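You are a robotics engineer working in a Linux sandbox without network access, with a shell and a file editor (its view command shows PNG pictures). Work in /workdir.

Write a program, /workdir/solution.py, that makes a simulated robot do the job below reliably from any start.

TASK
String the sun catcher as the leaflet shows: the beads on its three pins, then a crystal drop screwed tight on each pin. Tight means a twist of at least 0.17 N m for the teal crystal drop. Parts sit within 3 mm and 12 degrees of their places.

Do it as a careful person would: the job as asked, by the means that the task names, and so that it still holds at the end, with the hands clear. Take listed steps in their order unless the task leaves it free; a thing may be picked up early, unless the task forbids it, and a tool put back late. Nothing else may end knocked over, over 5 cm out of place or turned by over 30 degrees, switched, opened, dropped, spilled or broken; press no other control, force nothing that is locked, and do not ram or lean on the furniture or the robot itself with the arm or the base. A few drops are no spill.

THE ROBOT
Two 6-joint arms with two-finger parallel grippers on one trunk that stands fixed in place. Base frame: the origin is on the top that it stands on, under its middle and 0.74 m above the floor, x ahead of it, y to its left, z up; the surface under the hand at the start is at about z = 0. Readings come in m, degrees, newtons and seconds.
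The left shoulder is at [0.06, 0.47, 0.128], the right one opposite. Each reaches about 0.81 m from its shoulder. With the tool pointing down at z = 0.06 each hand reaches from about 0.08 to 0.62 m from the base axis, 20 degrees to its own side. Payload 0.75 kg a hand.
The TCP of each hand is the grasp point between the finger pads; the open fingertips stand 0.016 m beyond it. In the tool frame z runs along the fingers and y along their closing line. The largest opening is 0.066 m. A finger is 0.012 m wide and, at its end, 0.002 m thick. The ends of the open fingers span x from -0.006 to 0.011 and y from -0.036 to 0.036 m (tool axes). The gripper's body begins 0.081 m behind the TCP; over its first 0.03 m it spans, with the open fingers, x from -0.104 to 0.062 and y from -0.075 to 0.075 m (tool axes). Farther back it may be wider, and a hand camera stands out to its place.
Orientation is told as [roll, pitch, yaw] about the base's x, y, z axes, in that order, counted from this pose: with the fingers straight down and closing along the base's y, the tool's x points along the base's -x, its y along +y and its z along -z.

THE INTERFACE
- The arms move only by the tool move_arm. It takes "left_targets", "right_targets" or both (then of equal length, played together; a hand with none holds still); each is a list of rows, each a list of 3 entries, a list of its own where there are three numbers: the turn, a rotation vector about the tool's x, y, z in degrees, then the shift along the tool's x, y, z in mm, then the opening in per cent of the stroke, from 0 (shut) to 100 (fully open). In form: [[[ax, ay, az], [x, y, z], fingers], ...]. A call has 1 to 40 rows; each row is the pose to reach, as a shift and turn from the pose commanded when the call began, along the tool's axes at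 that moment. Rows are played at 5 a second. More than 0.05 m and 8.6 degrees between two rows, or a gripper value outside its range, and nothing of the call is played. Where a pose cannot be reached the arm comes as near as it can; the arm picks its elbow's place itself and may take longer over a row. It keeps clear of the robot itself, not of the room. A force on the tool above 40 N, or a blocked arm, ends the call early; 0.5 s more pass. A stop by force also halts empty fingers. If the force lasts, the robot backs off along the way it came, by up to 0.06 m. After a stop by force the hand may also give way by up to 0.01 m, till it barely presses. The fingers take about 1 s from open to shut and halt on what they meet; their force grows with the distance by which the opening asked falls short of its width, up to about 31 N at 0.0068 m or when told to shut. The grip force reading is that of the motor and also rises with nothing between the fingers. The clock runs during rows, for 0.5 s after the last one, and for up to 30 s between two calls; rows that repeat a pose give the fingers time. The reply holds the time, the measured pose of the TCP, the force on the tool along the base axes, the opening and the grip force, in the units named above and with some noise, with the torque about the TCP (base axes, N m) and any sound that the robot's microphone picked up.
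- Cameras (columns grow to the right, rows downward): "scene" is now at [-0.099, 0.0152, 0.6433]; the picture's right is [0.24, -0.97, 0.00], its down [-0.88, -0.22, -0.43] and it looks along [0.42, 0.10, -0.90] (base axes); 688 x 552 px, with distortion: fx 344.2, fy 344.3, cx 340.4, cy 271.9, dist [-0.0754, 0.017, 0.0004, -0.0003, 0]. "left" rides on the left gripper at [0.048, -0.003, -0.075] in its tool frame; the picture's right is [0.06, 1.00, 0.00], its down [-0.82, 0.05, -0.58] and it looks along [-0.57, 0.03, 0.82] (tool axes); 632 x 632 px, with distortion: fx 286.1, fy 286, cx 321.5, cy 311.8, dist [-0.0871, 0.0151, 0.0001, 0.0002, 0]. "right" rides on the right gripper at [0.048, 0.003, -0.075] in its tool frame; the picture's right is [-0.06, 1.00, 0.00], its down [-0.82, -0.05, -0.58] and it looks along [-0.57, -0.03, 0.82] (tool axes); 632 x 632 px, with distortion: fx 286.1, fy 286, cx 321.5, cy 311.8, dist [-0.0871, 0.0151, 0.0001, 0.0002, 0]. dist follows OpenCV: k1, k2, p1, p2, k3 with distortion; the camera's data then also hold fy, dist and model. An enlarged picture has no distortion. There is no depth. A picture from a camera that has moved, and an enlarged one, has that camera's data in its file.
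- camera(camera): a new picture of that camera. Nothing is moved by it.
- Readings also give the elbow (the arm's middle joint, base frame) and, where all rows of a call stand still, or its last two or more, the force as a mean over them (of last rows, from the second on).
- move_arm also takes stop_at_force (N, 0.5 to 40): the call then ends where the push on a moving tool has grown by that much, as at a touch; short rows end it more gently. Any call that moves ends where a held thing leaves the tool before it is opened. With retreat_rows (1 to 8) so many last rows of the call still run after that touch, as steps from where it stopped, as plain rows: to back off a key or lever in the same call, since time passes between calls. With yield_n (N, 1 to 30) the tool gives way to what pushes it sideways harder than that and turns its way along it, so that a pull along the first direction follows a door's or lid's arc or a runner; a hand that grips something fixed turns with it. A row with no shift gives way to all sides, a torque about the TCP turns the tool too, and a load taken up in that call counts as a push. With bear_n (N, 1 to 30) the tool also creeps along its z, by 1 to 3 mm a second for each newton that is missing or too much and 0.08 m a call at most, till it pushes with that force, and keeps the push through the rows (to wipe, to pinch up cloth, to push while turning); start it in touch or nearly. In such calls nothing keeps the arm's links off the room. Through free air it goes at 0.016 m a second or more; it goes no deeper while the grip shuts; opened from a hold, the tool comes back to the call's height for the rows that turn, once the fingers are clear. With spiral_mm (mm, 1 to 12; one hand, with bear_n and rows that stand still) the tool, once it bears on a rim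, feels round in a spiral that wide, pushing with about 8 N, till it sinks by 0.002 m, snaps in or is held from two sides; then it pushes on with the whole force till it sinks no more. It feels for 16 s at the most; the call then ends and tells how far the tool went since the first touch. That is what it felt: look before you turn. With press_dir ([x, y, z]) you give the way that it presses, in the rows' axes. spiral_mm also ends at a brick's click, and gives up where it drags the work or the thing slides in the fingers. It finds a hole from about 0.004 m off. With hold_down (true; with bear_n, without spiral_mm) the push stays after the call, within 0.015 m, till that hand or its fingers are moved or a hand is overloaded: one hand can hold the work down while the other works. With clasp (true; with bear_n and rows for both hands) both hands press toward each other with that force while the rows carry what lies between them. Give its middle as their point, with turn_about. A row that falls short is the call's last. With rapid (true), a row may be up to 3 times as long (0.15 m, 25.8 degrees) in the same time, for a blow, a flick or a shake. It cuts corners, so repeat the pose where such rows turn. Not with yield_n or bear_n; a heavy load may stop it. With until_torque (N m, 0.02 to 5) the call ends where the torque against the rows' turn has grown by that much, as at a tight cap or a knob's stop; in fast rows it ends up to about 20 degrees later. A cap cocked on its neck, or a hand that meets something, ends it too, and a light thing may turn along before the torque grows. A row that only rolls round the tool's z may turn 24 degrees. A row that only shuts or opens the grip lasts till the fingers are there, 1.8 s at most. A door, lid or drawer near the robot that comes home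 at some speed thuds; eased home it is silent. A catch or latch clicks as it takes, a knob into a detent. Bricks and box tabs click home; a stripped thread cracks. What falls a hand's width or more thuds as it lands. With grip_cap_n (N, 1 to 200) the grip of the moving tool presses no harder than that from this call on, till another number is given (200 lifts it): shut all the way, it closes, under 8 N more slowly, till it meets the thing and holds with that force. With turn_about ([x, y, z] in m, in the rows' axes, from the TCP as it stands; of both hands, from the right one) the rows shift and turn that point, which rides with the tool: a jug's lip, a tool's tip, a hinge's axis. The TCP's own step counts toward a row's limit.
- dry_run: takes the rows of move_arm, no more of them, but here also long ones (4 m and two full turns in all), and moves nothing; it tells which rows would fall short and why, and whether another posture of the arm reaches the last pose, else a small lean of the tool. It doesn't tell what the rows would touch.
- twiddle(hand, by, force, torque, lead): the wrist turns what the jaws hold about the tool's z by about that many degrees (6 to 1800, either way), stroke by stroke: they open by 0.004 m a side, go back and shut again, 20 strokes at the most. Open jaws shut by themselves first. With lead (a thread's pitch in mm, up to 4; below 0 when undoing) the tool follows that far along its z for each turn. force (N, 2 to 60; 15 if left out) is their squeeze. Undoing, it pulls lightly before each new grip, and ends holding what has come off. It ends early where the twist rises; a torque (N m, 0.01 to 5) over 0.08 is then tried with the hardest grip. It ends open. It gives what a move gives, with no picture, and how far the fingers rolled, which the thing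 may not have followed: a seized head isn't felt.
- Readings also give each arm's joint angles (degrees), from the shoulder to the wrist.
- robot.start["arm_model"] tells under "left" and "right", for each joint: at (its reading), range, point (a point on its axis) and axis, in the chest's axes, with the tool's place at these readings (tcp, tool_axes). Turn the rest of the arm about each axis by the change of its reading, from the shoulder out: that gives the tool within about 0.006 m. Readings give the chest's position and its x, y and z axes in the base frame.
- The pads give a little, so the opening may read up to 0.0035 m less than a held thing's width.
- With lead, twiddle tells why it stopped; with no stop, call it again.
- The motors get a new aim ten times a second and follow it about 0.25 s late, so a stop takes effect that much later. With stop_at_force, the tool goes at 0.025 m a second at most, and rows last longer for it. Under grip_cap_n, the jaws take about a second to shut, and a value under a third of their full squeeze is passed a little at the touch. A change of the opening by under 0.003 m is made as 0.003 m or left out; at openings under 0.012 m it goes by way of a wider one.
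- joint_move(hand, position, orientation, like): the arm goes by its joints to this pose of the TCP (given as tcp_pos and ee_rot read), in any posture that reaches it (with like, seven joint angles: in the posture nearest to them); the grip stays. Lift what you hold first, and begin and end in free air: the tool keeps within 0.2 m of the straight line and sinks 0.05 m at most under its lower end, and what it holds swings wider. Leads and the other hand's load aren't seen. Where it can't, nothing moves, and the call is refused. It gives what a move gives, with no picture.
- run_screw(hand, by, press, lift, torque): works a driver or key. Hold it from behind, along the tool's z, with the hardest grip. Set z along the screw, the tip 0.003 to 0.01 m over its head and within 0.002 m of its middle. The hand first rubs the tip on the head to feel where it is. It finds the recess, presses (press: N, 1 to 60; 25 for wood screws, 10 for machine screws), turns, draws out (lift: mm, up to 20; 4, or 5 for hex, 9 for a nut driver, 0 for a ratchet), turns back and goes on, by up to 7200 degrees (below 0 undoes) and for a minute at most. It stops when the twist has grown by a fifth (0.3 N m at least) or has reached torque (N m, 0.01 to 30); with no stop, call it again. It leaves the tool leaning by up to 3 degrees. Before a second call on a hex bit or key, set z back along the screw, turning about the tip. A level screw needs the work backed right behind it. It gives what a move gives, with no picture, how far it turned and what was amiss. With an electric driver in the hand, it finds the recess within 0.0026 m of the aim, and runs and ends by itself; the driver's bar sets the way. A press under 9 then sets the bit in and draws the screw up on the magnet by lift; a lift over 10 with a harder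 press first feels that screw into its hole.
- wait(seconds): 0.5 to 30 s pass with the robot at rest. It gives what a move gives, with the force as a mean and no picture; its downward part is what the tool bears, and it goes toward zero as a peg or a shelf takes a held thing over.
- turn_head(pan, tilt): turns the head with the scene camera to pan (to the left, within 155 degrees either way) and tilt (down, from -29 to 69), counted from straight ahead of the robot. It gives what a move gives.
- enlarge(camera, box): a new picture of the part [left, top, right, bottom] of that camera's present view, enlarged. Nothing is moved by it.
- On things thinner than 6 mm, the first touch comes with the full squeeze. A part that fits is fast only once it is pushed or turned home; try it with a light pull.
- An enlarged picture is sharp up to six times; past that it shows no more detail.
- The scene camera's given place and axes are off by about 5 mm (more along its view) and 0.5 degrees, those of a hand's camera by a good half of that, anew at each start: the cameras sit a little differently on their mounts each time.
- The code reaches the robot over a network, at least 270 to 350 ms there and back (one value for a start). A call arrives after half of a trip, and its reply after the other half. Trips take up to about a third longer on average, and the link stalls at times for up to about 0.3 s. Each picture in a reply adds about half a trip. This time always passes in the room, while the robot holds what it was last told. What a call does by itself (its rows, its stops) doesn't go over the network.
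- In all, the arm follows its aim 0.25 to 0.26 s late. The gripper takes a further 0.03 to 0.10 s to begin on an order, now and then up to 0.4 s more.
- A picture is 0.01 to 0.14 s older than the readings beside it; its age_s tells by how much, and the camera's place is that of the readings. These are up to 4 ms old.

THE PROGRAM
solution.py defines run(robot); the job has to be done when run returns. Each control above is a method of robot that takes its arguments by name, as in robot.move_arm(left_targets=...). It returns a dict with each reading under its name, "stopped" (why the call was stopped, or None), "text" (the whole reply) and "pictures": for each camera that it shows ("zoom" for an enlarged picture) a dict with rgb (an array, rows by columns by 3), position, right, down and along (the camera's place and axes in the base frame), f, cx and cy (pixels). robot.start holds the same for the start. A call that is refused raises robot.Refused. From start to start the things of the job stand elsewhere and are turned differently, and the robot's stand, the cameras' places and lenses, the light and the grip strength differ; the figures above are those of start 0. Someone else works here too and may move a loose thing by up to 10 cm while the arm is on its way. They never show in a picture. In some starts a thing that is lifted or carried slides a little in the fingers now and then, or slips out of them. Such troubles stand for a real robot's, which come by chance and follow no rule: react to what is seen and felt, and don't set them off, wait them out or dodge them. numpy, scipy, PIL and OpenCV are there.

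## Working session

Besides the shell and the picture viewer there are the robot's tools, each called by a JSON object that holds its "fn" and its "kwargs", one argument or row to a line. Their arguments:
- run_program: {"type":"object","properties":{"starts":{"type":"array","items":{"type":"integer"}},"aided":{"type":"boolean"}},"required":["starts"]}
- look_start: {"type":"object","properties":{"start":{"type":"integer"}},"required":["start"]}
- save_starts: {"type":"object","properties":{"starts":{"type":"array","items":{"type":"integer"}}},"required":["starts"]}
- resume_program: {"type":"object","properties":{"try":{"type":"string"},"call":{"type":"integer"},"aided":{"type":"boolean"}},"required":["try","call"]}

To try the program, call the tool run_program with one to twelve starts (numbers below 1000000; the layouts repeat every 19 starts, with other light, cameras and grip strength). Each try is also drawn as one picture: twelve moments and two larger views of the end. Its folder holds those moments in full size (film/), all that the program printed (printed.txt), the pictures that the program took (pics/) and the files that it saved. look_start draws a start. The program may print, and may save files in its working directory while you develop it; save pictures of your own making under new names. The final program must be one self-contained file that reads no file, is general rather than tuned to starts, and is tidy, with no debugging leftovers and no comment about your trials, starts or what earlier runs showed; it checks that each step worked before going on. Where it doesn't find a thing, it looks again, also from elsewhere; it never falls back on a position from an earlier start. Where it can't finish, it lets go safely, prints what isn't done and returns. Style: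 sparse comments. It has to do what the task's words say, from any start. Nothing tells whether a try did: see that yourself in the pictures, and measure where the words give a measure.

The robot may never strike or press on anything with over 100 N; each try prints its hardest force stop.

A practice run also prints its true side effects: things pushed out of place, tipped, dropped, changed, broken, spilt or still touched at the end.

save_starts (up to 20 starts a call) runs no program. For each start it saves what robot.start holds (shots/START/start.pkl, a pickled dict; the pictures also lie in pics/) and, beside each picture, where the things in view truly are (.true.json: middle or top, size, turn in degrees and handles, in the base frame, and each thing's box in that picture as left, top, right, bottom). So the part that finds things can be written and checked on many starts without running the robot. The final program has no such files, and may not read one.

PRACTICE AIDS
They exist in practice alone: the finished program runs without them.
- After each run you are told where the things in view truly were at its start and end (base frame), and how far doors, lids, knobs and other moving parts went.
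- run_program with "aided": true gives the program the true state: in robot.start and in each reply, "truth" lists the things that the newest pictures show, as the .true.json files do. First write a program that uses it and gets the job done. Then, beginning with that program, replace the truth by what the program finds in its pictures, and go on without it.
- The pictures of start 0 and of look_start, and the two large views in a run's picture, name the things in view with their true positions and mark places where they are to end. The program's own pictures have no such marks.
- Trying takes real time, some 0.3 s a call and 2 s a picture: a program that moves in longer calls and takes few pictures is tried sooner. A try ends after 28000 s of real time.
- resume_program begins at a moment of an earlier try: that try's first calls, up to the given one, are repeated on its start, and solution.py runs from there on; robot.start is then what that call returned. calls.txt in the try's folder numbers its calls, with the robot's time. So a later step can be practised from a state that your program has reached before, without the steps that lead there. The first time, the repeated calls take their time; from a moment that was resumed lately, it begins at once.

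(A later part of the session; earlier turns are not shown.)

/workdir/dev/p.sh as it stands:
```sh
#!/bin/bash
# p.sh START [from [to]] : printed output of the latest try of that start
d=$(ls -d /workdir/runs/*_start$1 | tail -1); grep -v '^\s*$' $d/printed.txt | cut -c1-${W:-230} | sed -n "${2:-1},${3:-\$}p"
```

{"fn": "run_program", "kwargs": {
  "starts": [2,9,11,16,3,6,18,7,10,4]
}}

```text
start 2: the program ran to its end; ended at 405 s after 245 calls; force stops 0; side effects: none; picture: runs/018_start2/film.png
truly, at the start (base frame, m): gold spacer bead middle [0.368, 0.019, 0.005], turned 146.0 degrees; blue barrel bead middle [0.379, 0.137, 0.01], turned 92.0 degrees; white pearl bead middle [0.313, -0.199, 0.008], turned 27.0 degrees; green faceted bead middle [0.244, 0.406, 0.008], turned 53.0 degrees; gold spacer bead middle [0.081, 0.046, 0.005], turned 98.0 degrees; red round bead middle [0.233, 0.218, 0.009], turned -17.0 degrees; white pearl bead middle [0.416, -0.212, 0.008], turned -82.0 degrees; orange faceted bead middle [0.297, -0.079, 0.01], turned -47.0 degrees; white pearl bead middle [0.554, -0.198, 0.008], turned 111.0 degrees; blue barrel bead middle [0.194, -0.181, 0.01], turned -36.0 degrees; green faceted bead middle [0.117, 0.134, 0.008], turned -122.0 degrees; gold spacer bead middle [0.204, 0.051, 0.005], turned -170.0 degrees; blue barrel bead middle [0.206, 0.002, 0.01], turned 94.0 degrees; white pearl bead middle [0.366, 0.1, 0.008], turned 35.0 degrees; green faceted bead middle [0.151, 0.059, 0.008], turned -126.0 degrees; teal crystal drop middle [0.229, -0.121, 0.01], turned -68.0 degrees
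truly, at the end (base frame, m): gold spacer bead middle [0.368, 0.019, 0.005], turned 146.0 degrees; blue barrel bead middle [0.379, 0.137, 0.01], turned 92.0 degrees; white pearl bead middle [0.313, -0.199, 0.008], turned 27.0 degrees; green faceted bead middle [0.244, 0.406, 0.008], turned 53.0 degrees; gold spacer bead middle [0.081, 0.046, 0.005], turned 98.0 degrees; red round bead middle [0.233, 0.218, 0.009], turned -17.0 degrees; white pearl bead middle [0.416, -0.212, 0.008], turned -82.0 degrees; orange faceted bead middle [0.297, -0.079, 0.01], turned -47.0 degrees; white pearl bead middle [0.554, -0.198, 0.008], turned 111.0 degrees; blue barrel bead middle [0.194, -0.181, 0.01], turned -36.0 degrees; green faceted bead middle [0.117, 0.134, 0.008], turned -122.0 degrees; gold spacer bead middle [0.204, 0.051, 0.005], turned -170.0 degrees; blue barrel bead middle [0.206, 0.002, 0.01], turned 94.0 degrees; white pearl bead middle [0.366, 0.1, 0.008], turned 35.0 degrees; green faceted bead middle [0.151, 0.059, 0.008], turned -126.0 degrees; teal crystal drop middle [0.103, 0.212, 0.019], turned -90.0 degrees

start 9: the program ran to its end; ended at 441 s after 279 calls; force stops 0; side effects: none; picture: runs/018_start9/film.png
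truly, at the start (base frame, m): gold spacer bead middle [0.221, 0.192, 0.005], turned -73.0 degrees; blue barrel bead middle [0.143, 0.279, 0.01], turned -174.0 degrees; white pearl bead middle [0.295, -0.162, 0.008], turned -169.0 degrees; green faceted bead middle [0.285, 0.3, 0.008], turned -21.0 degrees; gold spacer bead middle [0.391, 0.092, 0.005], turned -127.0 degrees; red round bead middle [0.449, 0.15, 0.009], turned -130.0 degrees; white pearl bead middle [0.384, -0.049, 0.008], turned -70.0 degrees; orange faceted bead middle [0.208, 0.127, 0.01], turned 71.0 degrees; white pearl bead middle [0.403, -0.15, 0.008], turned 113.0 degrees; blue barrel bead middle [0.153, 0.081, 0.01], turned -165.0 degrees; green faceted bead middle [0.185, 0.021, 0.008], turned 178.0 degrees; gold spacer bead middle [0.153, 0.22, 0.005], turned 12.0 degrees; blue barrel bead middle [0.384, 0.138, 0.01], turned -36.0 degrees; white pearl bead middle [0.153, -0.135, 0.008], turned 173.0 degrees; green faceted bead middle [0.391, 0.005, 0.008], turned 42.0 degrees; teal crystal drop middle [0.481, -0.174, 0.01], turned 154.0 degrees
truly, at the end (base frame, m): gold spacer bead middle [0.221, 0.192, 0.005], turned -73.0 degrees; blue barrel bead middle [0.143, 0.279, 0.01], turned -174.0 degrees; white pearl bead middle [0.295, -0.162, 0.008], turned -169.0 degrees; green faceted bead middle [0.285, 0.3, 0.008], turned -21.0 degrees; gold spacer bead middle [0.391, 0.092, 0.005], turned -127.0 degrees; red round bead middle [0.449, 0.15, 0.009], turned -130.0 degrees; white pearl bead middle [0.384, -0.049, 0.008], turned -70.0 degrees; orange faceted bead middle [0.208, 0.127, 0.01], turned 71.0 degrees; white pearl bead middle [0.403, -0.15, 0.008], turned 113.0 degrees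; blue barrel bead middle [0.153, 0.081, 0.01], turned -165.0 degrees; green faceted bead middle [0.185, 0.021, 0.008], turned 178.0 degrees; gold spacer bead middle [0.153, 0.22, 0.005], turned 12.0 degrees; blue barrel bead middle [0.384, 0.138, 0.01], turned -36.0 degrees; white pearl bead middle [0.153, -0.135, 0.008], turned 173.0 degrees; green faceted bead middle [0.391, 0.005, 0.008], turned 42.0 degrees; teal crystal drop middle [0.105, 0.148, 0.019], turned -171.0 degrees

start 11: the program ran to its end; ended at 526 s after 308 calls; force stops 0; side effects: none; picture: runs/018_start11/film.png
truly, at the start (base frame, m): gold spacer bead middle [0.072, 0.017, 0.005], turned -161.0 degrees; blue barrel bead middle [0.362, 0.139, 0.01], turned -100.0 degrees; white pearl bead middle [0.256, -0.288, 0.008], turned -127.0 degrees; green faceted bead middle [0.203, 0.204, 0.008], turned 77.0 degrees; gold spacer bead middle [0.192, -0.208, 0.005], turned 113.0 degrees; red round bead middle [0.155, 0.109, 0.009], turned 66.0 degrees; white pearl bead middle [0.325, 0.081, 0.008], turned 147.0 degrees; orange faceted bead middle [0.376, 0.297, 0.01], turned -69.0 degrees; white pearl bead middle [0.271, -0.13, 0.008], turned -68.0 degrees; blue barrel bead middle [0.378, -0.015, 0.01], turned 3.0 degrees; green faceted bead middle [0.165, 0.161, 0.008], turned -10.0 degrees; gold spacer bead middle [0.278, 0.26, 0.005], turned -143.0 degrees; blue barrel bead middle [0.334, -0.298, 0.01], turned 108.0 degrees; white pearl bead middle [0.17, -0.252, 0.008], turned 126.0 degrees; green faceted bead middle [0.146, 0.005, 0.008], turned 107.0 degrees; teal crystal drop middle [0.221, -0.119, 0.01], turned 60.0 degrees
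truly, at the end (base frame, m): gold spacer bead middle [0.072, 0.017, 0.005], turned -161.0 degrees; blue barrel bead middle [0.362, 0.139, 0.01], turned -100.0 degrees; white pearl bead middle [0.256, -0.288, 0.008], turned -127.0 degrees; green faceted bead middle [0.203, 0.204, 0.008], turned 77.0 degrees; gold spacer bead middle [0.192, -0.208, 0.005], turned 113.0 degrees; red round bead middle [0.155, 0.109, 0.009], turned 66.0 degrees; white pearl bead middle [0.325, 0.081, 0.008], turned 147.0 degrees; orange faceted bead middle [0.376, 0.297, 0.01], turned -69.0 degrees; white pearl bead middle [0.271, -0.13, 0.008], turned -68.0 degrees; blue barrel bead middle [0.378, -0.015, 0.01], turned 3.0 degrees; green faceted bead middle [0.165, 0.161, 0.008], turned -10.0 degrees; gold spacer bead middle [0.278, 0.26, 0.005], turned -143.0 degrees; blue barrel bead middle [0.334, -0.298, 0.01], turned 108.0 degrees; white pearl bead middle [0.17, -0.252, 0.008], turned 126.0 degrees; green faceted bead middle [0.146, 0.005, 0.008], turned 107.0 degrees; teal crystal drop middle [0.102, 0.091, 0.019], turned -161.0 degrees

start 16: the program ran to its end; ended at 530 s after 328 calls; force stops 0; side effects: none; picture: runs/018_start16/film.png
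truly, at the start (base frame, m): gold spacer bead middle [0.494, 0.315, 0.005], turned -99.0 degrees; blue barrel bead middle [0.129, 0.366, 0.01], turned -119.0 degrees; white pearl bead middle [0.239, -0.193, 0.008], turned 17.0 degrees; green faceted bead middle [0.285, 0.225, 0.008], turned -8.0 degrees; gold spacer bead middle [0.11, -0.01, 0.005], turned 5.0 degrees; red round bead middle [0.255, 0.397, 0.009], turned 16.0 degrees; white pearl bead middle [0.04, -0.159, 0.008], turned 119.0 degrees; orange faceted bead middle [0.156, 0.266, 0.01], turned -109.0 degrees; white pearl bead middle [0.282, 0.184, 0.008], turned -35.0 degrees; blue barrel bead middle [0.33, 0.094, 0.01], turned -92.0 degrees; green faceted bead middle [0.095, 0.061, 0.008], turned -22.0 degrees; gold spacer bead middle [0.37, 0.371, 0.005], turned 106.0 degrees; blue barrel bead middle [0.123, 0.132, 0.01], turned 26.0 degrees; white pearl bead middle [0.345, -0.074, 0.008], turned 90.0 degrees; green faceted bead middle [0.266, 0.295, 0.008], turned -10.0 degrees; teal crystal drop middle [0.278, -0.239, 0.01], turned 42.0 degrees
truly, at the end (base frame, m): gold spacer bead middle [0.344, 0.297, 0.005], turned -114.0 degrees; blue barrel bead middle [0.192, 0.329, 0.01], turned -149.0 degrees; white pearl bead middle [0.239, -0.193, 0.008], turned 17.0 degrees; green faceted bead middle [0.285, 0.225, 0.008], turned -8.0 degrees; gold spacer bead middle [0.11, -0.01, 0.005], turned 5.0 degrees; red round bead middle [0.255, 0.397, 0.009], turned 16.0 degrees; white pearl bead middle [0.04, -0.159, 0.008], turned 119.0 degrees; orange faceted bead middle [0.156, 0.266, 0.01], turned -109.0 degrees; white pearl bead middle [0.282, 0.184, 0.008], turned -35.0 degrees; blue barrel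 bead middle [0.33, 0.094, 0.01], turned -92.0 degrees; green faceted bead middle [0.095, 0.061, 0.008], turned -22.0 degrees; gold spacer bead middle [0.37, 0.371, 0.005], turned 106.0 degrees; blue barrel bead middle [0.123, 0.132, 0.01], turned 26.0 degrees; white pearl bead middle [0.345, -0.074, 0.008], turned 90.0 degrees; green faceted bead middle [0.266, 0.295, 0.008], turned -10.0 degrees; teal crystal drop middle [0.341, 0.028, 0.019], turned 114.0 degrees

start 3: the program ran to its end; ended at 432 s after 242 calls; force stops 0; side effects: none; picture: runs/018_start3/film.png
truly, at the start (base frame, m): gold spacer bead middle [0.328, 0.341, 0.005], turned 51.0 degrees; blue barrel bead middle [0.413, 0.146, 0.01], turned 178.0 degrees; white pearl bead middle [0.117, -0.049, 0.008], turned -115.0 degrees; green faceted bead middle [0.434, -0.042, 0.008], turned 43.0 degrees; gold spacer bead middle [0.195, -0.073, 0.005], turned 22.0 degrees; red round bead middle [0.202, 0.208, 0.009], turned -133.0 degrees; white pearl bead middle [0.114, -0.145, 0.008], turned -76.0 degrees; orange faceted bead middle [0.387, 0.255, 0.01], turned 169.0 degrees; white pearl bead middle [0.459, -0.002, 0.008], turned -153.0 degrees; blue barrel bead middle [0.144, 0.01, 0.01], turned -136.0 degrees; green faceted bead middle [0.272, 0.366, 0.008], turned 28.0 degrees; gold spacer bead middle [0.241, 0.254, 0.005], turned -82.0 degrees; blue barrel bead middle [0.385, -0.219, 0.01], turned 82.0 degrees; white pearl bead middle [0.368, -0.179, 0.008], turned -105.0 degrees; green faceted bead middle [0.271, 0.21, 0.008], turned -139.0 degrees; teal crystal drop middle [0.155, 0.108, 0.01], turned 34.0 degrees
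truly, at the end (base frame, m): gold spacer bead middle [0.328, 0.341, 0.005], turned 51.0 degrees; blue barrel bead middle [0.413, 0.146, 0.01], turned 178.0 degrees; white pearl bead middle [0.117, -0.049, 0.008], turned -115.0 degrees; green faceted bead middle [0.434, -0.042, 0.008], turned 43.0 degrees; gold spacer bead middle [0.195, -0.073, 0.005], turned 22.0 degrees; red round bead middle [0.202, 0.208, 0.009], turned -133.0 degrees; white pearl bead middle [0.114, -0.145, 0.008], turned -76.0 degrees; orange faceted bead middle [0.387, 0.255, 0.01], turned 169.0 degrees; white pearl bead middle [0.459, -0.002, 0.008], turned -153.0 degrees; blue barrel bead middle [0.144, 0.01, 0.01], turned -136.0 degrees; green faceted bead middle [0.272, 0.366, 0.008], turned 28.0 degrees; gold spacer bead middle [0.241, 0.254, 0.005], turned -82.0 degrees; blue barrel bead middle [0.385, -0.219, 0.01], turned 82.0 degrees; white pearl bead middle [0.368, -0.179, 0.008], turned -105.0 degrees; green faceted bead middle [0.271, 0.21, 0.008], turned -139.0 degrees; teal crystal drop middle [0.161, 0.122, 0.019], turned -171.0 degrees

start 6: the program ran to its end; ended at 378 s after 236 calls; force stops 0; side effects: none; picture: runs/018_start6/film.png
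truly, at the start (base frame, m): gold spacer bead middle [0.193, 0.111, 0.005], turned -172.0 degrees; blue barrel bead middle [0.365, -0.026, 0.01], turned -161.0 degrees; white pearl bead middle [0.442, -0.216, 0.008], turned -28.0 degrees; green faceted bead middle [0.401, 0.294, 0.008], turned 171.0 degrees; gold spacer bead middle [0.237, -0.171, 0.005], turned -51.0 degrees; red round bead middle [0.3, 0.217, 0.009], turned -24.0 degrees; white pearl bead middle [0.181, -0.121, 0.008], turned 170.0 degrees; orange faceted bead middle [0.086, 0.167, 0.01], turned 41.0 degrees; white pearl bead middle [0.203, 0.184, 0.008], turned 134.0 degrees; blue barrel bead middle [0.031, -0.068, 0.01], turned 51.0 degrees; green faceted bead middle [0.354, 0.028, 0.008], turned 162.0 degrees; gold spacer bead middle [0.153, 0.231, 0.005], turned -165.0 degrees; blue barrel bead middle [0.332, -0.126, 0.01], turned -76.0 degrees; white pearl bead middle [0.297, -0.278, 0.008], turned -76.0 degrees; green faceted bead middle [0.281, 0.305, 0.008], turned 7.0 degrees; teal crystal drop middle [0.147, -0.004, 0.01], turned -40.0 degrees
truly, at the end (base frame, m): gold spacer bead middle [0.193, 0.111, 0.005], turned -172.0 degrees; blue barrel bead middle [0.365, -0.026, 0.01], turned -161.0 degrees; white pearl bead middle [0.442, -0.216, 0.008], turned -28.0 degrees; green faceted bead middle [0.401, 0.294, 0.008], turned 171.0 degrees; gold spacer bead middle [0.237, -0.171, 0.005], turned -51.0 degrees; red round bead middle [0.3, 0.217, 0.009], turned -24.0 degrees; white pearl bead middle [0.181, -0.121, 0.008], turned 170.0 degrees; orange faceted bead middle [0.086, 0.167, 0.01], turned 41.0 degrees; white pearl bead middle [0.203, 0.184, 0.008], turned 134.0 degrees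; blue barrel bead middle [0.031, -0.068, 0.01], turned 51.0 degrees; green faceted bead middle [0.354, 0.028, 0.008], turned 162.0 degrees; gold spacer bead middle [0.153, 0.231, 0.005], turned -165.0 degrees; blue barrel bead middle [0.332, -0.126, 0.01], turned -76.0 degrees; white pearl bead middle [0.297, -0.278, 0.008], turned -76.0 degrees; green faceted bead middle [0.281, 0.305, 0.008], turned 7.0 degrees; teal crystal drop middle [0.155, 0.026, 0.019], turned 111.0 degrees

start 18: the program ran to its end; ended at 393 s after 234 calls; force stops 0; side effects: none; picture: runs/018_start18/film.png
truly, at the start (base frame, m): gold spacer bead middle [0.08, 0.242, 0.005], turned -169.0 degrees; blue barrel bead middle [0.296, 0.302, 0.01], turned 51.0 degrees; white pearl bead middle [0.269, -0.132, 0.008], turned -92.0 degrees; green faceted bead middle [0.237, 0.294, 0.008], turned -61.0 degrees; gold spacer bead middle [0.151, -0.159, 0.005], turned -39.0 degrees; red round bead middle [0.397, 0.427, 0.009], turned 106.0 degrees; white pearl bead middle [0.388, -0.082, 0.008], turned 164.0 degrees; orange faceted bead middle [0.311, 0.382, 0.01], turned -144.0 degrees; white pearl bead middle [0.281, -0.015, 0.008], turned 127.0 degrees; blue barrel bead middle [0.381, 0.207, 0.01], turned -95.0 degrees; green faceted bead middle [0.163, 0.25, 0.008], turned 113.0 degrees; gold spacer bead middle [0.161, 0.344, 0.005], turned -93.0 degrees; blue barrel bead middle [0.167, 0.151, 0.01], turned -32.0 degrees; white pearl bead middle [0.107, 0.156, 0.008], turned 100.0 degrees; green faceted bead middle [0.077, 0.326, 0.008], turned -88.0 degrees; teal crystal drop middle [0.425, -0.029, 0.01], turned 38.0 degrees
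truly, at the end (base frame, m): gold spacer bead middle [0.08, 0.242, 0.005], turned -169.0 degrees; blue barrel bead middle [0.296, 0.302, 0.01], turned 51.0 degrees; white pearl bead middle [0.269, -0.132, 0.008], turned -92.0 degrees; green faceted bead middle [0.237, 0.294, 0.008], turned -61.0 degrees; gold spacer bead middle [0.151, -0.159, 0.005], turned -39.0 degrees; red round bead middle [0.397, 0.427, 0.009], turned 106.0 degrees; white pearl bead middle [0.388, -0.082, 0.008], turned 164.0 degrees; orange faceted bead middle [0.311, 0.382, 0.01], turned -144.0 degrees; white pearl bead middle [0.281, -0.015, 0.008], turned 127.0 degrees; blue barrel bead middle [0.381, 0.207, 0.01], turned -95.0 degrees; green faceted bead middle [0.163, 0.25, 0.008], turned 113.0 degrees; gold spacer bead middle [0.161, 0.344, 0.005], turned -93.0 degrees; blue barrel bead middle [0.167, 0.151, 0.01], turned -32.0 degrees; white pearl bead middle [0.107, 0.156, 0.008], turned 100.0 degrees; green faceted bead middle [0.077, 0.326, 0.008], turned -88.0 degrees; teal crystal drop middle [0.156, 0.063, 0.019], turned -74.0 degrees

start 7: the program ran to its end; ended at 350 s after 193 calls; force stops 0; side effects: none; picture: runs/018_start7/film.png
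truly, at the start (base frame, m): gold spacer bead middle [0.411, 0.092, 0.005], turned 0.0 degrees; blue barrel bead middle [0.344, 0.276, 0.01], turned 114.0 degrees; white pearl bead middle [0.08, -0.208, 0.008], turned 122.0 degrees; green faceted bead middle [0.382, 0.01, 0.008], turned -32.0 degrees; gold spacer bead middle [0.093, -0.049, 0.005], turned -89.0 degrees; red round bead middle [0.174, 0.082, 0.009], turned -125.0 degrees; white pearl bead middle [0.405, -0.03, 0.008], turned -177.0 degrees; orange faceted bead middle [0.344, 0.324, 0.01], turned 105.0 degrees; white pearl bead middle [0.297, -0.236, 0.008], turned 99.0 degrees; blue barrel bead middle [0.219, 0.026, 0.01], turned -4.0 degrees; green faceted bead middle [0.269, 0.315, 0.008], turned -119.0 degrees; gold spacer bead middle [0.303, 0.198, 0.005], turned -35.0 degrees; blue barrel bead middle [0.382, 0.152, 0.01], turned -156.0 degrees; white pearl bead middle [0.135, 0.101, 0.008], turned 86.0 degrees; green faceted bead middle [0.216, 0.164, 0.008], turned -108.0 degrees; teal crystal drop middle [0.313, -0.135, 0.01], turned -23.0 degrees
truly, at the end (base frame, m): gold spacer bead middle [0.411, 0.092, 0.005], turned 0.0 degrees; blue barrel bead middle [0.344, 0.276, 0.01], turned 114.0 degrees; white pearl bead middle [0.08, -0.208, 0.008], turned 122.0 degrees; green faceted bead middle [0.382, 0.01, 0.008], turned -32.0 degrees; gold spacer bead middle [0.093, -0.049, 0.005], turned -89.0 degrees; red round bead middle [0.174, 0.082, 0.009], turned -125.0 degrees; white pearl bead middle [0.405, -0.03, 0.008], turned -177.0 degrees; orange faceted bead middle [0.344, 0.324, 0.01], turned 105.0 degrees; white pearl bead middle [0.297, -0.236, 0.008], turned 99.0 degrees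; blue barrel bead middle [0.219, 0.026, 0.01], turned -4.0 degrees; green faceted bead middle [0.269, 0.315, 0.008], turned -119.0 degrees; gold spacer bead middle [0.303, 0.198, 0.005], turned -35.0 degrees; white pearl bead middle [0.135, 0.101, 0.008], turned 86.0 degrees; green faceted bead middle [0.216, 0.164, 0.008], turned -108.0 degrees; teal crystal drop middle [0.313, -0.135, 0.01], turned -23.0 degrees; teal crystal drop middle [0.362, 0.233, 0.01], turned -157.0 degrees

start 10: the program ran to its end; ended at 336 s after 185 calls; force stops 0; side effects: none; picture: runs/018_start10/film.png
truly, at the start (base frame, m): gold spacer bead middle [0.298, 0.223, 0.005], turned -27.0 degrees; blue barrel bead middle [0.355, 0.015, 0.01], turned -12.0 degrees; white pearl bead middle [0.127, -0.06, 0.008], turned -175.0 degrees; green faceted bead middle [0.181, 0.249, 0.008], turned 121.0 degrees; gold spacer bead middle [0.416, -0.031, 0.005], turned 65.0 degrees; red round bead middle [0.402, 0.024, 0.009], turned 150.0 degrees; white pearl bead middle [0.201, -0.111, 0.008], turned -145.0 degrees; orange faceted bead middle [0.157, 0.166, 0.01], turned -137.0 degrees; white pearl bead middle [0.042, -0.101, 0.008], turned 38.0 degrees; blue barrel bead middle [0.257, -0.14, 0.01], turned -137.0 degrees; green faceted bead middle [0.397, 0.132, 0.008], turned -62.0 degrees; gold spacer bead middle [0.316, 0.437, 0.005], turned 44.0 degrees; blue barrel bead middle [0.401, -0.257, 0.01], turned -165.0 degrees; white pearl bead middle [0.296, -0.23, 0.008], turned 91.0 degrees; green faceted bead middle [0.236, 0.192, 0.008], turned -39.0 degrees; teal crystal drop middle [0.343, -0.195, 0.01], turned -95.0 degrees
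truly, at the end (base frame, m): gold spacer bead middle [0.298, 0.223, 0.005], turned -27.0 degrees; blue barrel bead middle [0.355, 0.015, 0.01], turned -12.0 degrees; white pearl bead middle [0.127, -0.06, 0.008], turned -175.0 degrees; green faceted bead middle [0.181, 0.249, 0.008], turned 121.0 degrees; gold spacer bead middle [0.416, -0.031, 0.005], turned 65.0 degrees; red round bead middle [0.402, 0.024, 0.009], turned 150.0 degrees; white pearl bead middle [0.201, -0.111, 0.008], turned -145.0 degrees; orange faceted bead middle [0.157, 0.166, 0.01], turned -137.0 degrees; white pearl bead middle [0.042, -0.101, 0.008], turned 38.0 degrees; blue barrel bead middle [0.257, -0.14, 0.01], turned -137.0 degrees; green faceted bead middle [0.397, 0.132, 0.008], turned -62.0 degrees; gold spacer bead middle [0.316, 0.437, 0.005], turned 44.0 degrees; blue barrel bead middle [0.401, -0.257, 0.01], turned -165.0 degrees; white pearl bead middle [0.296, -0.23, 0.008], turned 91.0 degrees; green faceted bead middle [0.236, 0.192, 0.008], turned -39.0 degrees; teal crystal drop middle [0.343, -0.195, 0.01], turned -95.0 degrees

start 4: the program ran to its end; ended at 1074 s after 678 calls; force stops 0; side effects: none; picture: runs/018_start4/film.png
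truly, at the start (base frame, m): gold spacer bead middle [0.378, 0.396, 0.005], turned 117.0 degrees; blue barrel bead middle [0.203, 0.086, 0.01], turned 85.0 degrees; white pearl bead middle [0.362, 0.057, 0.008], turned -15.0 degrees; green faceted bead middle [0.314, 0.264, 0.008], turned -108.0 degrees; gold spacer bead middle [0.497, -0.218, 0.005], turned -131.0 degrees; red round bead middle [0.061, 0.268, 0.009], turned 157.0 degrees; white pearl bead middle [0.442, -0.256, 0.008], turned -33.0 degrees; orange faceted bead middle [0.241, 0.173, 0.01], turned 131.0 degrees; white pearl bead middle [0.131, -0.027, 0.008], turned -99.0 degrees; blue barrel bead middle [0.323, -0.237, 0.01], turned 173.0 degrees; green faceted bead middle [0.272, 0.306, 0.008], turned 0.0 degrees; gold spacer bead middle [0.412, 0.244, 0.005], turned 147.0 degrees; blue barrel bead middle [0.357, -0.147, 0.01], turned 3.0 degrees; white pearl bead middle [0.247, -0.258, 0.008], turned -172.0 degrees; green faceted bead middle [0.194, 0.129, 0.008], turned -103.0 degrees; teal crystal drop middle [0.294, -0.073, 0.01], turned -174.0 degrees
truly, at the end (base frame, m): gold spacer bead middle [0.378, 0.396, 0.005], turned 117.0 degrees; blue barrel bead middle [0.285, 0.059, 0.132], turned -49.0 degrees; white pearl bead middle [0.356, 0.106, 0.009], turned 153.0 degrees; green faceted bead middle [0.314, 0.264, 0.008], turned -108.0 degrees; gold spacer bead middle [0.497, -0.218, 0.005], turned -131.0 degrees; red round bead middle [0.284, 0.061, 0.064], turned -175.0 degrees; white pearl bead middle [0.442, -0.256, 0.008], turned -33.0 degrees; orange faceted bead middle [0.286, 0.06, 0.097], turned -139.0 degrees; white pearl bead middle [0.286, 0.06, 0.08], turned -62.0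 degrees; blue barrel bead middle [0.323, -0.237, 0.01], turned 173.0 degrees; green faceted bead middle [0.323, 0.335, 0.008], turned 0.0 degrees; gold spacer bead middle [0.286, 0.06, 0.051], turned -105.0 degrees; blue barrel bead middle [0.357, -0.147, 0.01], turned 3.0 degrees; white pearl bead middle [0.286, 0.06, 0.114], turned -120.0 degrees; green faceted bead middle [0.285, 0.06, 0.149], turned 4.0 degrees; teal crystal drop middle [0.294, -0.073, 0.01], turned -174.0 degrees
```

```bash
cd /workdir; for s in 2 9 11 16 3 6 18; do echo "== $s"; dev/p.sh $s | grep -E "Trouble|GOT|FAILED|Traceback|^put|^plan teal| down|drops" | cut -c1-170; done | head -190
```

```text
== 2
drops [array([112.4, 356.3,   8. ]), array([294.2, 274.1,   8. ]), array([ 229.8, -118.1,    8. ])]
plan teal [112.4 356.3   8. ] left 18.79 36.0 [ 62.6   3.4 132.4   1.1  84.8   3.4] t 78.7
plan teal [104.8 353.4   9.8] left 47.53 53.0 [ 78.3   4.8 132.6  -5.   83.2  -2.8] t 85.3
plan teal [105.3 353.2  10. ] left 47.41 53.0 [ 78.2   4.8 132.5  -5.   83.2  -2.8] t 91.8
put teal False [160. 330.  10.] 2.88 [ 72.4  10.8 124.5 -12.5  85.5 -10.7]
 down [160.6 330.9   9.7] [ 0.6  0.9 -0.4] 89.73 [-0.3 -0.5  1.5]
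plan teal [160.6 330.9   9.7] left 17.6 36.0 [ 27.6   6.6 130.   17.8  81.1  20.6] t 120.5
plan teal [159.6 325.6   9.8] left 17.3 36.0 [ 28.6   6.8 129.7  18.5  81.   21.3] t 126.8
put teal True [190. 300.  10.] 1.55 [  15.7    6.3  130.9   31.6   80.1 -149.1]
 down [189.4 300.1  18.1] [-0.6  0.1 -0.4] 0.31 [-2.8  0.8  1.7]
plan teal [189.4 300.1  18.1] left 0.55 36.0 [  53.   -17.6  142.4   -0.5   54.1 -140.4] t 155.8
plan teal [190.8 300.1  17.7] left 0.39 36.0 [  52.7  -17.4  142.3   -0.5   53.9 -140.7] t 160.1
GOT teal [112.4 356.3   8. ] t 171.8
put teal True [160. 270.  10.] 0.55 [  63.4  -15.3  140.1   -0.2   54.3 -145.2]
 down [160.3 269.5  17.6] [ 0.3 -0.5 -0.9] 0.14 [-0.9 -0.7  1.3]
plan teal [294.2 274.1   8. ] left 0.06 36.0 [  40.2   -0.8  124.7   -0.5   55.  -138.2] t 184.4
Trouble: a teal part is not where it was seen.
plan teal [229.7 337.4   8. ] left 0.28 36.0 [ 38.3 -17.3 142.   -0.5  54.2  -5.1] t 201.2
plan teal [222.5 336.5   9.6] left 17.46 36.0 [ 35.4  17.4 113.2   3.2  90.    6. ] t 207.2
plan teal [221.9 336.6   9.8] left 17.28 36.0 [ 35.4  17.3 113.4   3.2  90.    6. ] t 212.9
put teal True [280. 300.  10.] 1.39 [  12.2   18.7  111.4   29.1   87.5 -147.6]
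 down [279.8 299.5  18.2] [-0.1 -0.5 -0.3] 0.63 [-0.5  1.3  2.3]
plan teal [279.8 299.5  18.2] left 0.06 36.0 [  38.1   -5.5  130.3   -0.5   54.1 -140.3] t 241.1
plan teal [280.5 299.7  18.1] left 0.0 36.0 [  38.    -5.4  130.2   -0.5   54.  -140.4] t 245.2
GOT teal [294.2 274.1   8. ] t 257.1
put teal True [280. 300.  10.] 0.36 [  37.6   -5.1  129.6   -0.1   55.  -141. ]
 down [280.5 299.1  17.6] [ 0.5 -0.9 -0.9] 0.06 [ 0.  -0.2  2.1]
plan teal [ 229.7 -118.1    8. ] right 12.05 36.0 [ 64.3  13.5 105.3  -0.   61.2 -10.8] t 9.3
plan teal [ 229.7 -118.1    8. ] right 12.0 36.0 [ 63.8  13.2 105.7   2.1  59.6  76.6] t 312.7
plan teal [ 226.6 -122.5   10.3] right 18.18 36.0 [ 77.8  39.4  74.2 -20.4 100.7 -34. ] t 318.3
plan teal [ 225.8 -123.    10.1] right 17.22 36.0 [ 77.8  39.3  74.4 -20.3 100.6 -33.9] t 329.1
put teal True [100. 210.  10.] 2.94 [ 84.8  37.6  78.5  15.1  15.3 -18.2]
 down [100.6 210.9  19.1] [0.6 0.8 0.5] 0.27 [0.6 1.3 1.3]
plan teal [100.6 210.9  19.1] left 0.04 36.0 [ 81.2  -8.4 133.3  -0.5  54.1  -7.1] t 282.0
plan teal [100.4 211.5  17.8] left 0.01 36.0 [ 81.2  -8.3 133.6  -0.5  53.8  -7. ] t 371.6
GOT teal [ 229.8 -118.1    8. ] t 386.1
put teal True [100. 210.  10.] 0.36 [ 82.   -8.  132.9  -1.3  54.4  -5.7]
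 down [ 99.7 211.4  17.6] [-0.3  1.4 -0.9] 0.2 [ 0.5  3.3 -0.2]
== 9
drops [array([173.8, 388.1,   8. ]), array([351.2, 342.5,   8. ]), array([ 487.1, -175. ,    8. ])]
plan teal [173.8 388.1   8. ] left 12.56 36.0 [ 36.1 -34.6 154.   -0.5  59.6   6.6] t 77.9
plan teal [166.3 379.8  10.6] left 44.78 53.0 [ 41.6   0.5 133.1  -1.   79.4   0.1] t 85.1
plan teal [166.7 379.3  10. ] left 44.68 53.0 [ 41.6   0.7 133.   -1.   79.3   0.2] t 92.1
put teal False [220. 330.  10.] 0.87 [ 49.3  12.1 117.4  -7.1  84.3  -7.6]
 down [220.1 330.2   9.6] [ 0.2  0.2 -0.4] 90.09 [ 0.4 -0.4  1.2]
plan teal [220.1 330.2   9.6] left 17.65 36.0 [ 10.9   8.1 127.8  25.9  78.7  28.1] t 119.9
plan teal [222.  326.8   9.8] left 17.28 36.0 [ 11.5   8.5 127.1  26.1  78.9  28.5] t 125.8
put teal True [220. 270.  10.] 1.63 [  18.8   12.3  122.5   34.4   81.9 -147.3]
 down [221.  269.3  18.3] [ 1.  -0.7 -0.2] 0.11 [0.6 0.4 1. ]
plan teal [221.  269.3  18.3] left 0.04 36.0 [  51.6   -9.   134.    -0.5   53.9 -142.9] t 156.2
plan teal [222.1 268.8  18.6] left 0.0 36.0 [  51.5   -8.8  133.8   -0.5   54.  -143. ] t 160.5
GOT teal [173.8 388.1   8. ] t 173.4
put teal True [220. 270.  10.] 0.42 [  50.9   -9.1  134.1    0.2   54.  -128.9]
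 down [220.5 269.9  18.2] [ 0.5 -0.1 -0.3] 0.09 [-0.5  0.5  4.3]
plan teal [351.2 342.5   8. ] left 0.03 36.0 [  24.     1.5  121.8   -0.5   55.6 -125.5] t 187.1
plan teal [343.3 340.6  10.2] left 18.9 36.0 [ 24.8  33.5  85.2  -0.4 102.5   0.9] t 190.9
plan teal [343.3 340.3  10.2] left 17.9 36.0 [ 24.7  33.5  85.2  -0.3 102.5   1.1] t 199.2
put teal True [370. 330.  10.] 1.32 [   6.4   32.4   88.1   25.8   99.1 -148.2]
 down [370.1 329.9  18.2] [ 0.1 -0.1 -0.3] 0.07 [ 0.3 -0.2  0.1]
plan teal [370.1 329.9  18.2] left 0.07 36.0 [  24.6    5.3  117.    -0.5   56.7 -139.8] t 234.6
plan teal [370.9 329.2  18.6] left 0.0 36.0 [  24.7    5.4  116.7   -0.5   56.8 -139.8] t 238.0
GOT teal [351.2 342.5   8. ] t 251.0
put teal True [370. 330.  10.] 0.42 [  24.3    5.2  116.9   -0.2   56.8 -125.4]
 down [369.9 329.9  18.4] [-0.1 -0.1 -0.1] 0.07 [-1.4  0.5  0.9]
plan teal [ 487.1 -175.     8. ] right 12.36 36.0 [34.6 36.8 66.9  0.  76.3 19.6] t 8.6
plan teal [ 487.1 -175.     8. ] right 12.27 36.0 [ 33.6  36.7  67.4   2.5  74.8 108.7] t 304.6
plan teal [ 478.3 -174.2   11.3] right 26.44 36.0 [34.1 35.7 69.9  2.5 73.4 60.9] t 310.9
plan teal [ 478.3 -174.1   11.1] right 26.07 36.0 [34.1 35.7 69.9  2.5 73.4 60.9] t 318.1
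put teal False [130. -30.  10.] 4.33 [79.7 22.9 92.   2.9 63.7 19.6]
 down [131.1 -26.3   9.6] [ 1.1  3.5 -0.3] 89.38 [ 1.5  3.8 -1.1]
plan teal [131.1 -26.3   9.6] left 17.22 36.0 [  65.9   19.3  111.1   62.6   38.4 -100.8] t 273.8
plan teal [130.7 -28.3  12.6] left 16.41 36.0 [ 66.   19.2 110.4  61.8  38.9 -99.9] t 359.9
plan teal [130.8 -28.6  12.1] left 16.4 36.0 [  66.    19.3  110.3   61.8   38.9 -100. ] t 363.9
put teal True [100. 150.  10.] 3.38 [113.5  13.7 119.1 -44.1  73.9 -43. ]
 down [100.5 150.2  19.2] [0.5 0.2 0.7] 0.14 [0.5 1.  0.1]
plan teal [100.5 150.2  19.2] left 0.05 36.0 [ 82.8   2.3 120.7  -0.5  56.1 -36.4] t 402.6
plan teal [101.  150.4  19.6] left 0.0 36.0 [ 82.7   2.2 120.7  -0.5  56.2 -36.5] t 407.4
GOT teal [ 487.1 -175.     8. ] t 419.1
put teal True [100. 150.  10.] 0.37 [ 83.3   2.1 121.1  -1.   55.6 -35.6]
 down [100.3 147.5  19.4] [ 0.3 -2.4  0.9] 0.79 [-1.7 -0.1  3.8]
== 11
drops [array([157.8, 382.5,   8. ]), array([160.5, 305.4,   8. ]), array([ 219.3, -123.1,    8. ])]
plan teal [157.8 382.5   8. ] left 17.82 36.0 [ 35.9   4.4 131.4   1.8  84.6   6. ] t 76.5
plan teal [151.9 378.7   9.4] left 40.2 36.0 [  24.     8.3  131.6    9.4   85.7 -168. ] t 83.6
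plan teal [151.9 379.2   9.7] left 38.7 36.0 [  24.4    4.9  133.6    9.2   83.1 -167.3] t 96.8
put teal True [250. 330.  10.] 3.05 [ 75.4   4.4 133.4 -39.2  74.1 -52.3]
 down [250.6 331.   18.1] [ 0.5  1.  -0.4] 0.27 [-1.9  1.9  4.1]
plan teal [250.6 331.   18.1] left 0.0 36.0 [ 36.7 -12.9 138.5  -1.8  52.9 -51.6] t 131.6
plan teal [251.  331.4  19.5] left 0.0 36.0 [ 36.6 -13.1 138.3  -1.8  53.2 -51.7] t 136.1
GOT teal [157.8 382.5   8. ] t 149.5
put teal True [250. 330.  10.] 0.36 [ 36.9 -12.7 138.1  -1.5  53.3 -51.6]
 down [250.3 331.   18.9] [0.3 1.  0.4] 0.26 [-3.2  2.7  6.4]
plan teal [160.5 305.4   8. ] left 5.22 36.0 [ 59.2 -21.7 146.   -1.8  54.1 -74.1] t 163.2
plan teal [157.6 305.2  11. ] left 44.59 53.0 [  60.6  -21.5  146.8   -1.8   53.1 -102.2] t 167.5
plan teal [157.5 305.1  10.9] left 44.33 53.0 [  60.6  -21.6  146.7   -1.8   53.1 -102.1] t 173.2
put teal False [100. 240.  10.] 0.88 [ 81.4 -12.4 138.7  -1.8  52.9 -96.9]
 down [ 99.4 240.2  10. ] [-0.6  0.2 -0. ] 89.91 [-1.1  3.2 10.4]
plan teal [ 99.4 240.2  10. ] right 16.45 36.0 [85.7 46.1 62.3  7.  28.  -9.6] t 9.3
plan teal [ 99.4 240.2  10. ] left 17.24 36.0 [ 85.2  21.3 107.1  -5.4  91.9  -1.9] t 212.0
plan teal [ 96.1 241.    9.5] right 16.44 36.0 [ 85.8  46.6  61.6   6.4  28.5 -15.4] t 251.2
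plan teal [ 97.5 241.1   9.6] right 16.41 36.0 [ 85.6  46.6  61.5   6.9  28.6 -16.1] t 269.5
put teal True [160. 240.  10.] 3.32 [  88.6   50.2   53.3  -31.9   40.9 -139.6]
 down [162.4 239.2  19.8] [ 2.3 -0.7  1.3] 0.42 [ -0.1 -10.2   0.6]
plan teal [162.4 239.2  19.8] left 0.03 36.0 [ 67.1  -9.7 134.8  -1.7  53.3  -6.6] t 262.1
plan teal [160.4 238.6  18.8] left 0.01 36.0 [ 67.6  -9.7 135.   -1.7  53.   -6.1] t 323.2
GOT teal [160.5 305.4   8. ] t 336.4
put teal True [130. 240.  10.] 0.48 [ 73.8 -12.  137.5  -1.4  52.5 -15.1]
 down [129.8 241.2  18.6] [-0.2  1.2  0.1] 0.14 [-0.9  0.1  6.4]
plan teal [ 219.3 -123.1    8. ] right 12.05 36.0 [ 65.2  12.9 106.7  -0.6  61.2 -15.5] t 319.1
plan teal [ 219.7 -120.2   11.6] right 24.12 36.0 [ 65.3  13.9 105.8  -0.6  61.   -0.8] t 360.3
put teal False [100.  90.  10.] 4.23 [ 86.1  48.9  46.1  -1.3  85.5 -39.5]
 down [99.8 92.8 10.8] [-0.2  2.7  0.8] 90.57 [0.8 6.9 4. ]
plan teal [99.8 92.8 10.8] left 17.16 36.0 [ 77.8  44.6  64.8  10.2 109.4  19.3] t 355.4
Trouble: a teal part is not where it was seen.
plan teal [ 58. 181.   8.] left 0.04 36.0 [ 91.4  -3.1 127.8  -1.7  53.6   2.7] t 413.9
plan teal [ 54.5 180.8  10.6] right 16.87 36.0 [ 83.1  37.5  78.6  41.1  30.9 -65. ] t 397.5
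plan teal [ 55.1 181.   10.5] left 17.34 36.0 [83.5 28.5 94.3  8.3 96.5 14.9] t 429.0
plan teal [ 54.2 180.4   9.6] left 17.56 36.0 [83.7 28.7 94.2  8.3 96.4 15. ] t 451.3
put teal True [100.  90.  10.] 3.46 [112.5   8.9 126.9 -62.3  54.  125. ]
 down [101.3  89.4  18.7] [ 1.3 -0.6  0.1] 0.41 [0.3 1.3 0.8]
plan teal [101.3  89.4  18.7] left 0.05 36.0 [ 84.9  12.4 107.2  -1.7  58.6 131.1] t 485.5
plan teal [101.8  89.7  19. ] left 0.0 36.0 [ 84.8  12.3 107.3  -1.7  58.6 131.1] t 492.2
GOT teal [ 219.3 -123.1    8. ] t 505.4
put teal True [100.  90.  10.] 1.83 [ 84.5  12.3 107.3  -0.6  58.7 145.2]
 down [100.3  90.4  18.9] [0.3 0.4 0.4] 0.13 [-0.2  0.9  0.8]
== 16
put blue True [190. 330.  10.] 1.11 [ 64.6   6.4 126.6 -11.9  79.7 -20.8]
 down [189.5 330.9  10.2] [-0.4  0.9  0.2] 0.15 [-0.7 -0.5  8.2]
GOT blue [ 60. 470. 128.] t 122.6
put blue True [190. 330.  10.] 1.19 [ 48.6 -11.  138.6   0.3  62.9 -12.3]
 down [190.3 329.9  10. ] [ 0.2 -0.1 -0. ] 0.3 [-1.3  1.3  2.7]
GOT gold [491, 317] t 158.9
put gold True [340. 300.  10.] 1.43 [ 23.2   0.6 125.7  14.4  49.3 103.8]
 down [342.7 298.2   5.2] [ 2.6 -1.7  0.2] 0.52 [0.1 0.  0.7]
drops [array([ 94.9, 271.7,   8. ]), array([ 94.9, -66.5,   8. ]), array([ 277.2, -239. ,    8. ])]
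plan teal [ 94.9 271.7   8. ] left 2.24 36.0 [ 79.3 -19.8 144.4   2.2  54.9 107.4] t 174.5
plan teal [ 92.4 265.   10.9] left 26.01 36.0 [ 83.1  -9.1 136.1  -0.3  62.2 -14.1] t 178.2
plan teal [ 92.2 264.8  10.5] left 25.0 36.0 [ 83.1  -9.  136.1  -0.3  62.1 -14. ] t 187.0
put teal False [100. 210.  10.] 0.8 [ 89.3  -3.4 129.9  -8.4  58.6 -56.7]
 down [101.  210.9  10.5] [1.  0.9 0.5] 89.72 [-0.2  2.2  4.5]
plan teal [101.  210.9  10.5] left 17.7 36.0 [  42.2    0.5  139.1   49.    64.9 -139.6] t 214.6
plan teal [101.8 209.9  10.2] left 16.82 36.0 [  42.2    0.8  138.9   49.    64.9 -139.6] t 219.8
put teal True [100. 210.  10.] 2.42 [ 49.5  12.3 121.5  35.9  80.6  31.6]
 down [ 99.8 208.7  18.4] [-0.2 -1.3 -0.1] 0.1 [-1.9  1.7  2.3]
plan teal [ 99.8 208.7  18.4] left 0.02 36.0 [ 80.7  -7.7 132.8   2.2  54.3  33.8] t 250.6
plan teal [ 99.9 208.8  19. ] left 0.0 36.0 [ 80.6  -7.8 132.8   2.2  54.4  33.7] t 254.5
GOT teal [ 94.9 271.7   8. ] t 265.9
put teal True [100. 210.  10.] 0.43 [ 80.7  -8.2 133.1   2.2  54.4  48.7]
 down [100.7 209.   18.8] [ 0.7 -1.   0.3] 0.09 [-0.7  0.4  2.7]
plan teal [ 94.9 -66.5   8. ] left 0.04 36.0 [85.6 41.1 59.1  2.2 79.1 53.7] t 279.6
plan teal [ 89.  -67.1  10.4] right 17.56 36.0 [ 62.7  24.1 101.8  41.8  73.9  53.6] t 6.2
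plan teal [ 89.  -67.1  10.4] right 17.13 36.0 [  61.5   24.7  101.5   44.    76.9 -128.3] t 330.1
plan teal [ 92.1 -69.3   9.8] right 16.93 36.0 [  61.    24.9  101.4   43.6   77.3 -128.8] t 335.5
put teal True [190. 210.  10.] 4.53 [  84.6   43.4   66.8  -33.3   34.1 -132.9]
 down [189.9 209.7  17.9] [-0.1 -0.2 -0.6] 0.33 [ 0.3 -4.6  0.1]
plan teal [189.9 209.7  17.9] left 0.2 36.0 [ 63.1  -3.  127.6   2.2  54.8 -29.1] t 294.4
plan teal [189.8 213.1  18.8] left 0.01 36.0 [ 62.8  -3.6 128.1   2.2  54.9 -29.4] t 384.9
GOT teal [ 94.9 -66.5   8. ] t 397.8
put teal True [190. 210.  10.] 0.84 [ 62.2  -2.4 126.9   3.4  55.9 -30.7]
 down [190.5 209.5  18.6] [ 0.5 -0.5  0.1] 0.15 [-0.2 -0.5  2.5]
plan teal [ 277.2 -239.     8. ] right 12.04 36.0 [ 46.    1.6 122.    0.8  58.3   0.6] t 380.7
plan teal [ 281.3 -238.5   10.5] right 24.01 36.0 [ 45.5   3.  121.2   0.8  57.6   2.2] t 418.9
put teal False [340.   0.  10.] 5.03 [ 58.2  42.8  57.1   1.1  81.1 147.8]
 down [340.5  -0.1  10.5] [ 0.5 -0.2  0.5] 89.93 [-1.5 -0.9 -0.1]
plan teal [340.5  -0.1  10.5] left 17.87 36.0 [ 46.8  23.1 103.4  58.5  32.6  91.3] t 415.1
plan teal [341.3   1.3  10.3] left 17.13 36.0 [ 46.6  23.1 103.5  58.7  32.7  90.9] t 461.5
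put teal True [340.  30.  10.] 3.42 [  42.3   18.9  111.7   73.9   34.6 -106.5]
 down [342.5  29.1  18.9] [ 2.4 -0.9  0.4] 0.38 [ 0.5  0.5 -1. ]
plan teal [342.5  29.1  18.9] left 0.22 36.0 [ 57.   37.8  65.1   2.1  76.4 -80.2] t 497.6
plan teal [342.2  29.7  18.5] left 0.0 36.0 [ 57.   37.6  65.4   2.1  76.3 -80.2] t 501.9
GOT teal [ 277.2 -239.     8. ] t 511.8
put teal True [340.  30.  10.] 2.26 [ 57.   37.1  66.1   2.4  75.8 -65.2]
 down [340.2  30.9  18.5] [ 0.2  0.9 -0. ] 0.09 [-1.1  3.7 -1.3]
== 3
drops [array([303.5, 300.2,   8. ]), array([406.7, 354.1,   8. ]), array([150.2, 106.7,   8. ])]
plan teal [303.5 300.2   8. ] left 0.13 36.0 [ 34.7  -1.5 126.4  -1.2  55.6   4.7] t 78.9
plan teal [299.7 294.6  12.2] left 21.08 36.0 [  19.8   26.7   98.5   18.8   95.1 -156.3] t 85.2
plan teal [300.  295.   11.4] left 19.72 36.0 [  19.7   26.7   98.4   18.7   95.2 -156.5] t 95.0
put teal True [190. 300.  10.] 2.48 [ 42.2  18.5 111.7   7.6  94.3   9.3]
 down [189.  300.6  19. ] [-1.   0.6  0.4] 0.27 [-1.3  2.4  2.7]
plan teal [189.  300.6  19. ] left 0.78 36.0 [ 52.5 -17.2 142.3  -1.2  55.3   7.5] t 128.3
plan teal [188.2 300.8  19.4] left 0.83 36.0 [ 52.6 -17.4 142.3  -1.2  55.5   7.6] t 131.8
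GOT teal [303.5 300.2   8. ] t 142.0
put teal True [160. 270.  10.] 0.55 [ 63.3 -14.6 140.1  -1.2  55.4   3.3]
 down [160.2 270.6  19. ] [0.2 0.6 0.5] 0.16 [-0.9  0.8 10.8]
plan teal [406.7 354.1   8. ] left 0.0 36.0 [ 18.3   9.8 111.4  -1.2  59.2   3.3] t 157.3
plan teal [409.  349.8  12. ] left 17.21 36.0 [ 43.5   2.6 135.7 -64.7  43.9 -63.7] t 162.2
plan teal [409.2 350.1  12. ] left 16.65 36.0 [ 43.4   2.6 135.6 -64.7  43.9 -63.7] t 172.2
put teal True [400. 330.  10.] 1.78 [  -4.3    0.4  140.4   74.2   44.1 -124.2]
```

```bash
cd /workdir && for s in 7 10; do echo "== $s"; W=900 dev/p.sh $s | grep -E "TWIST|THR|BITES|GRIP|TWIDDLE|Trouble|Traceback|^0\.[0-9]" | sed 's/# [0-9]* top teal.*//' | cut -c1-520; done
```

```text
== 7
0.21 0.35 0.27 
TWIST pin 1 0.28 idle 0.08 t 317.6
Traceback (most recent call last):
<run_path>.Trouble: the drop is not on its pin
== 10
0.28 0.20 0.28 0.28 0.27 
TWIST pin 1 0.27 idle 0.07 t 304.1
Traceback (most recent call last):
<run_path>.Trouble: the drop is not on its pin
```

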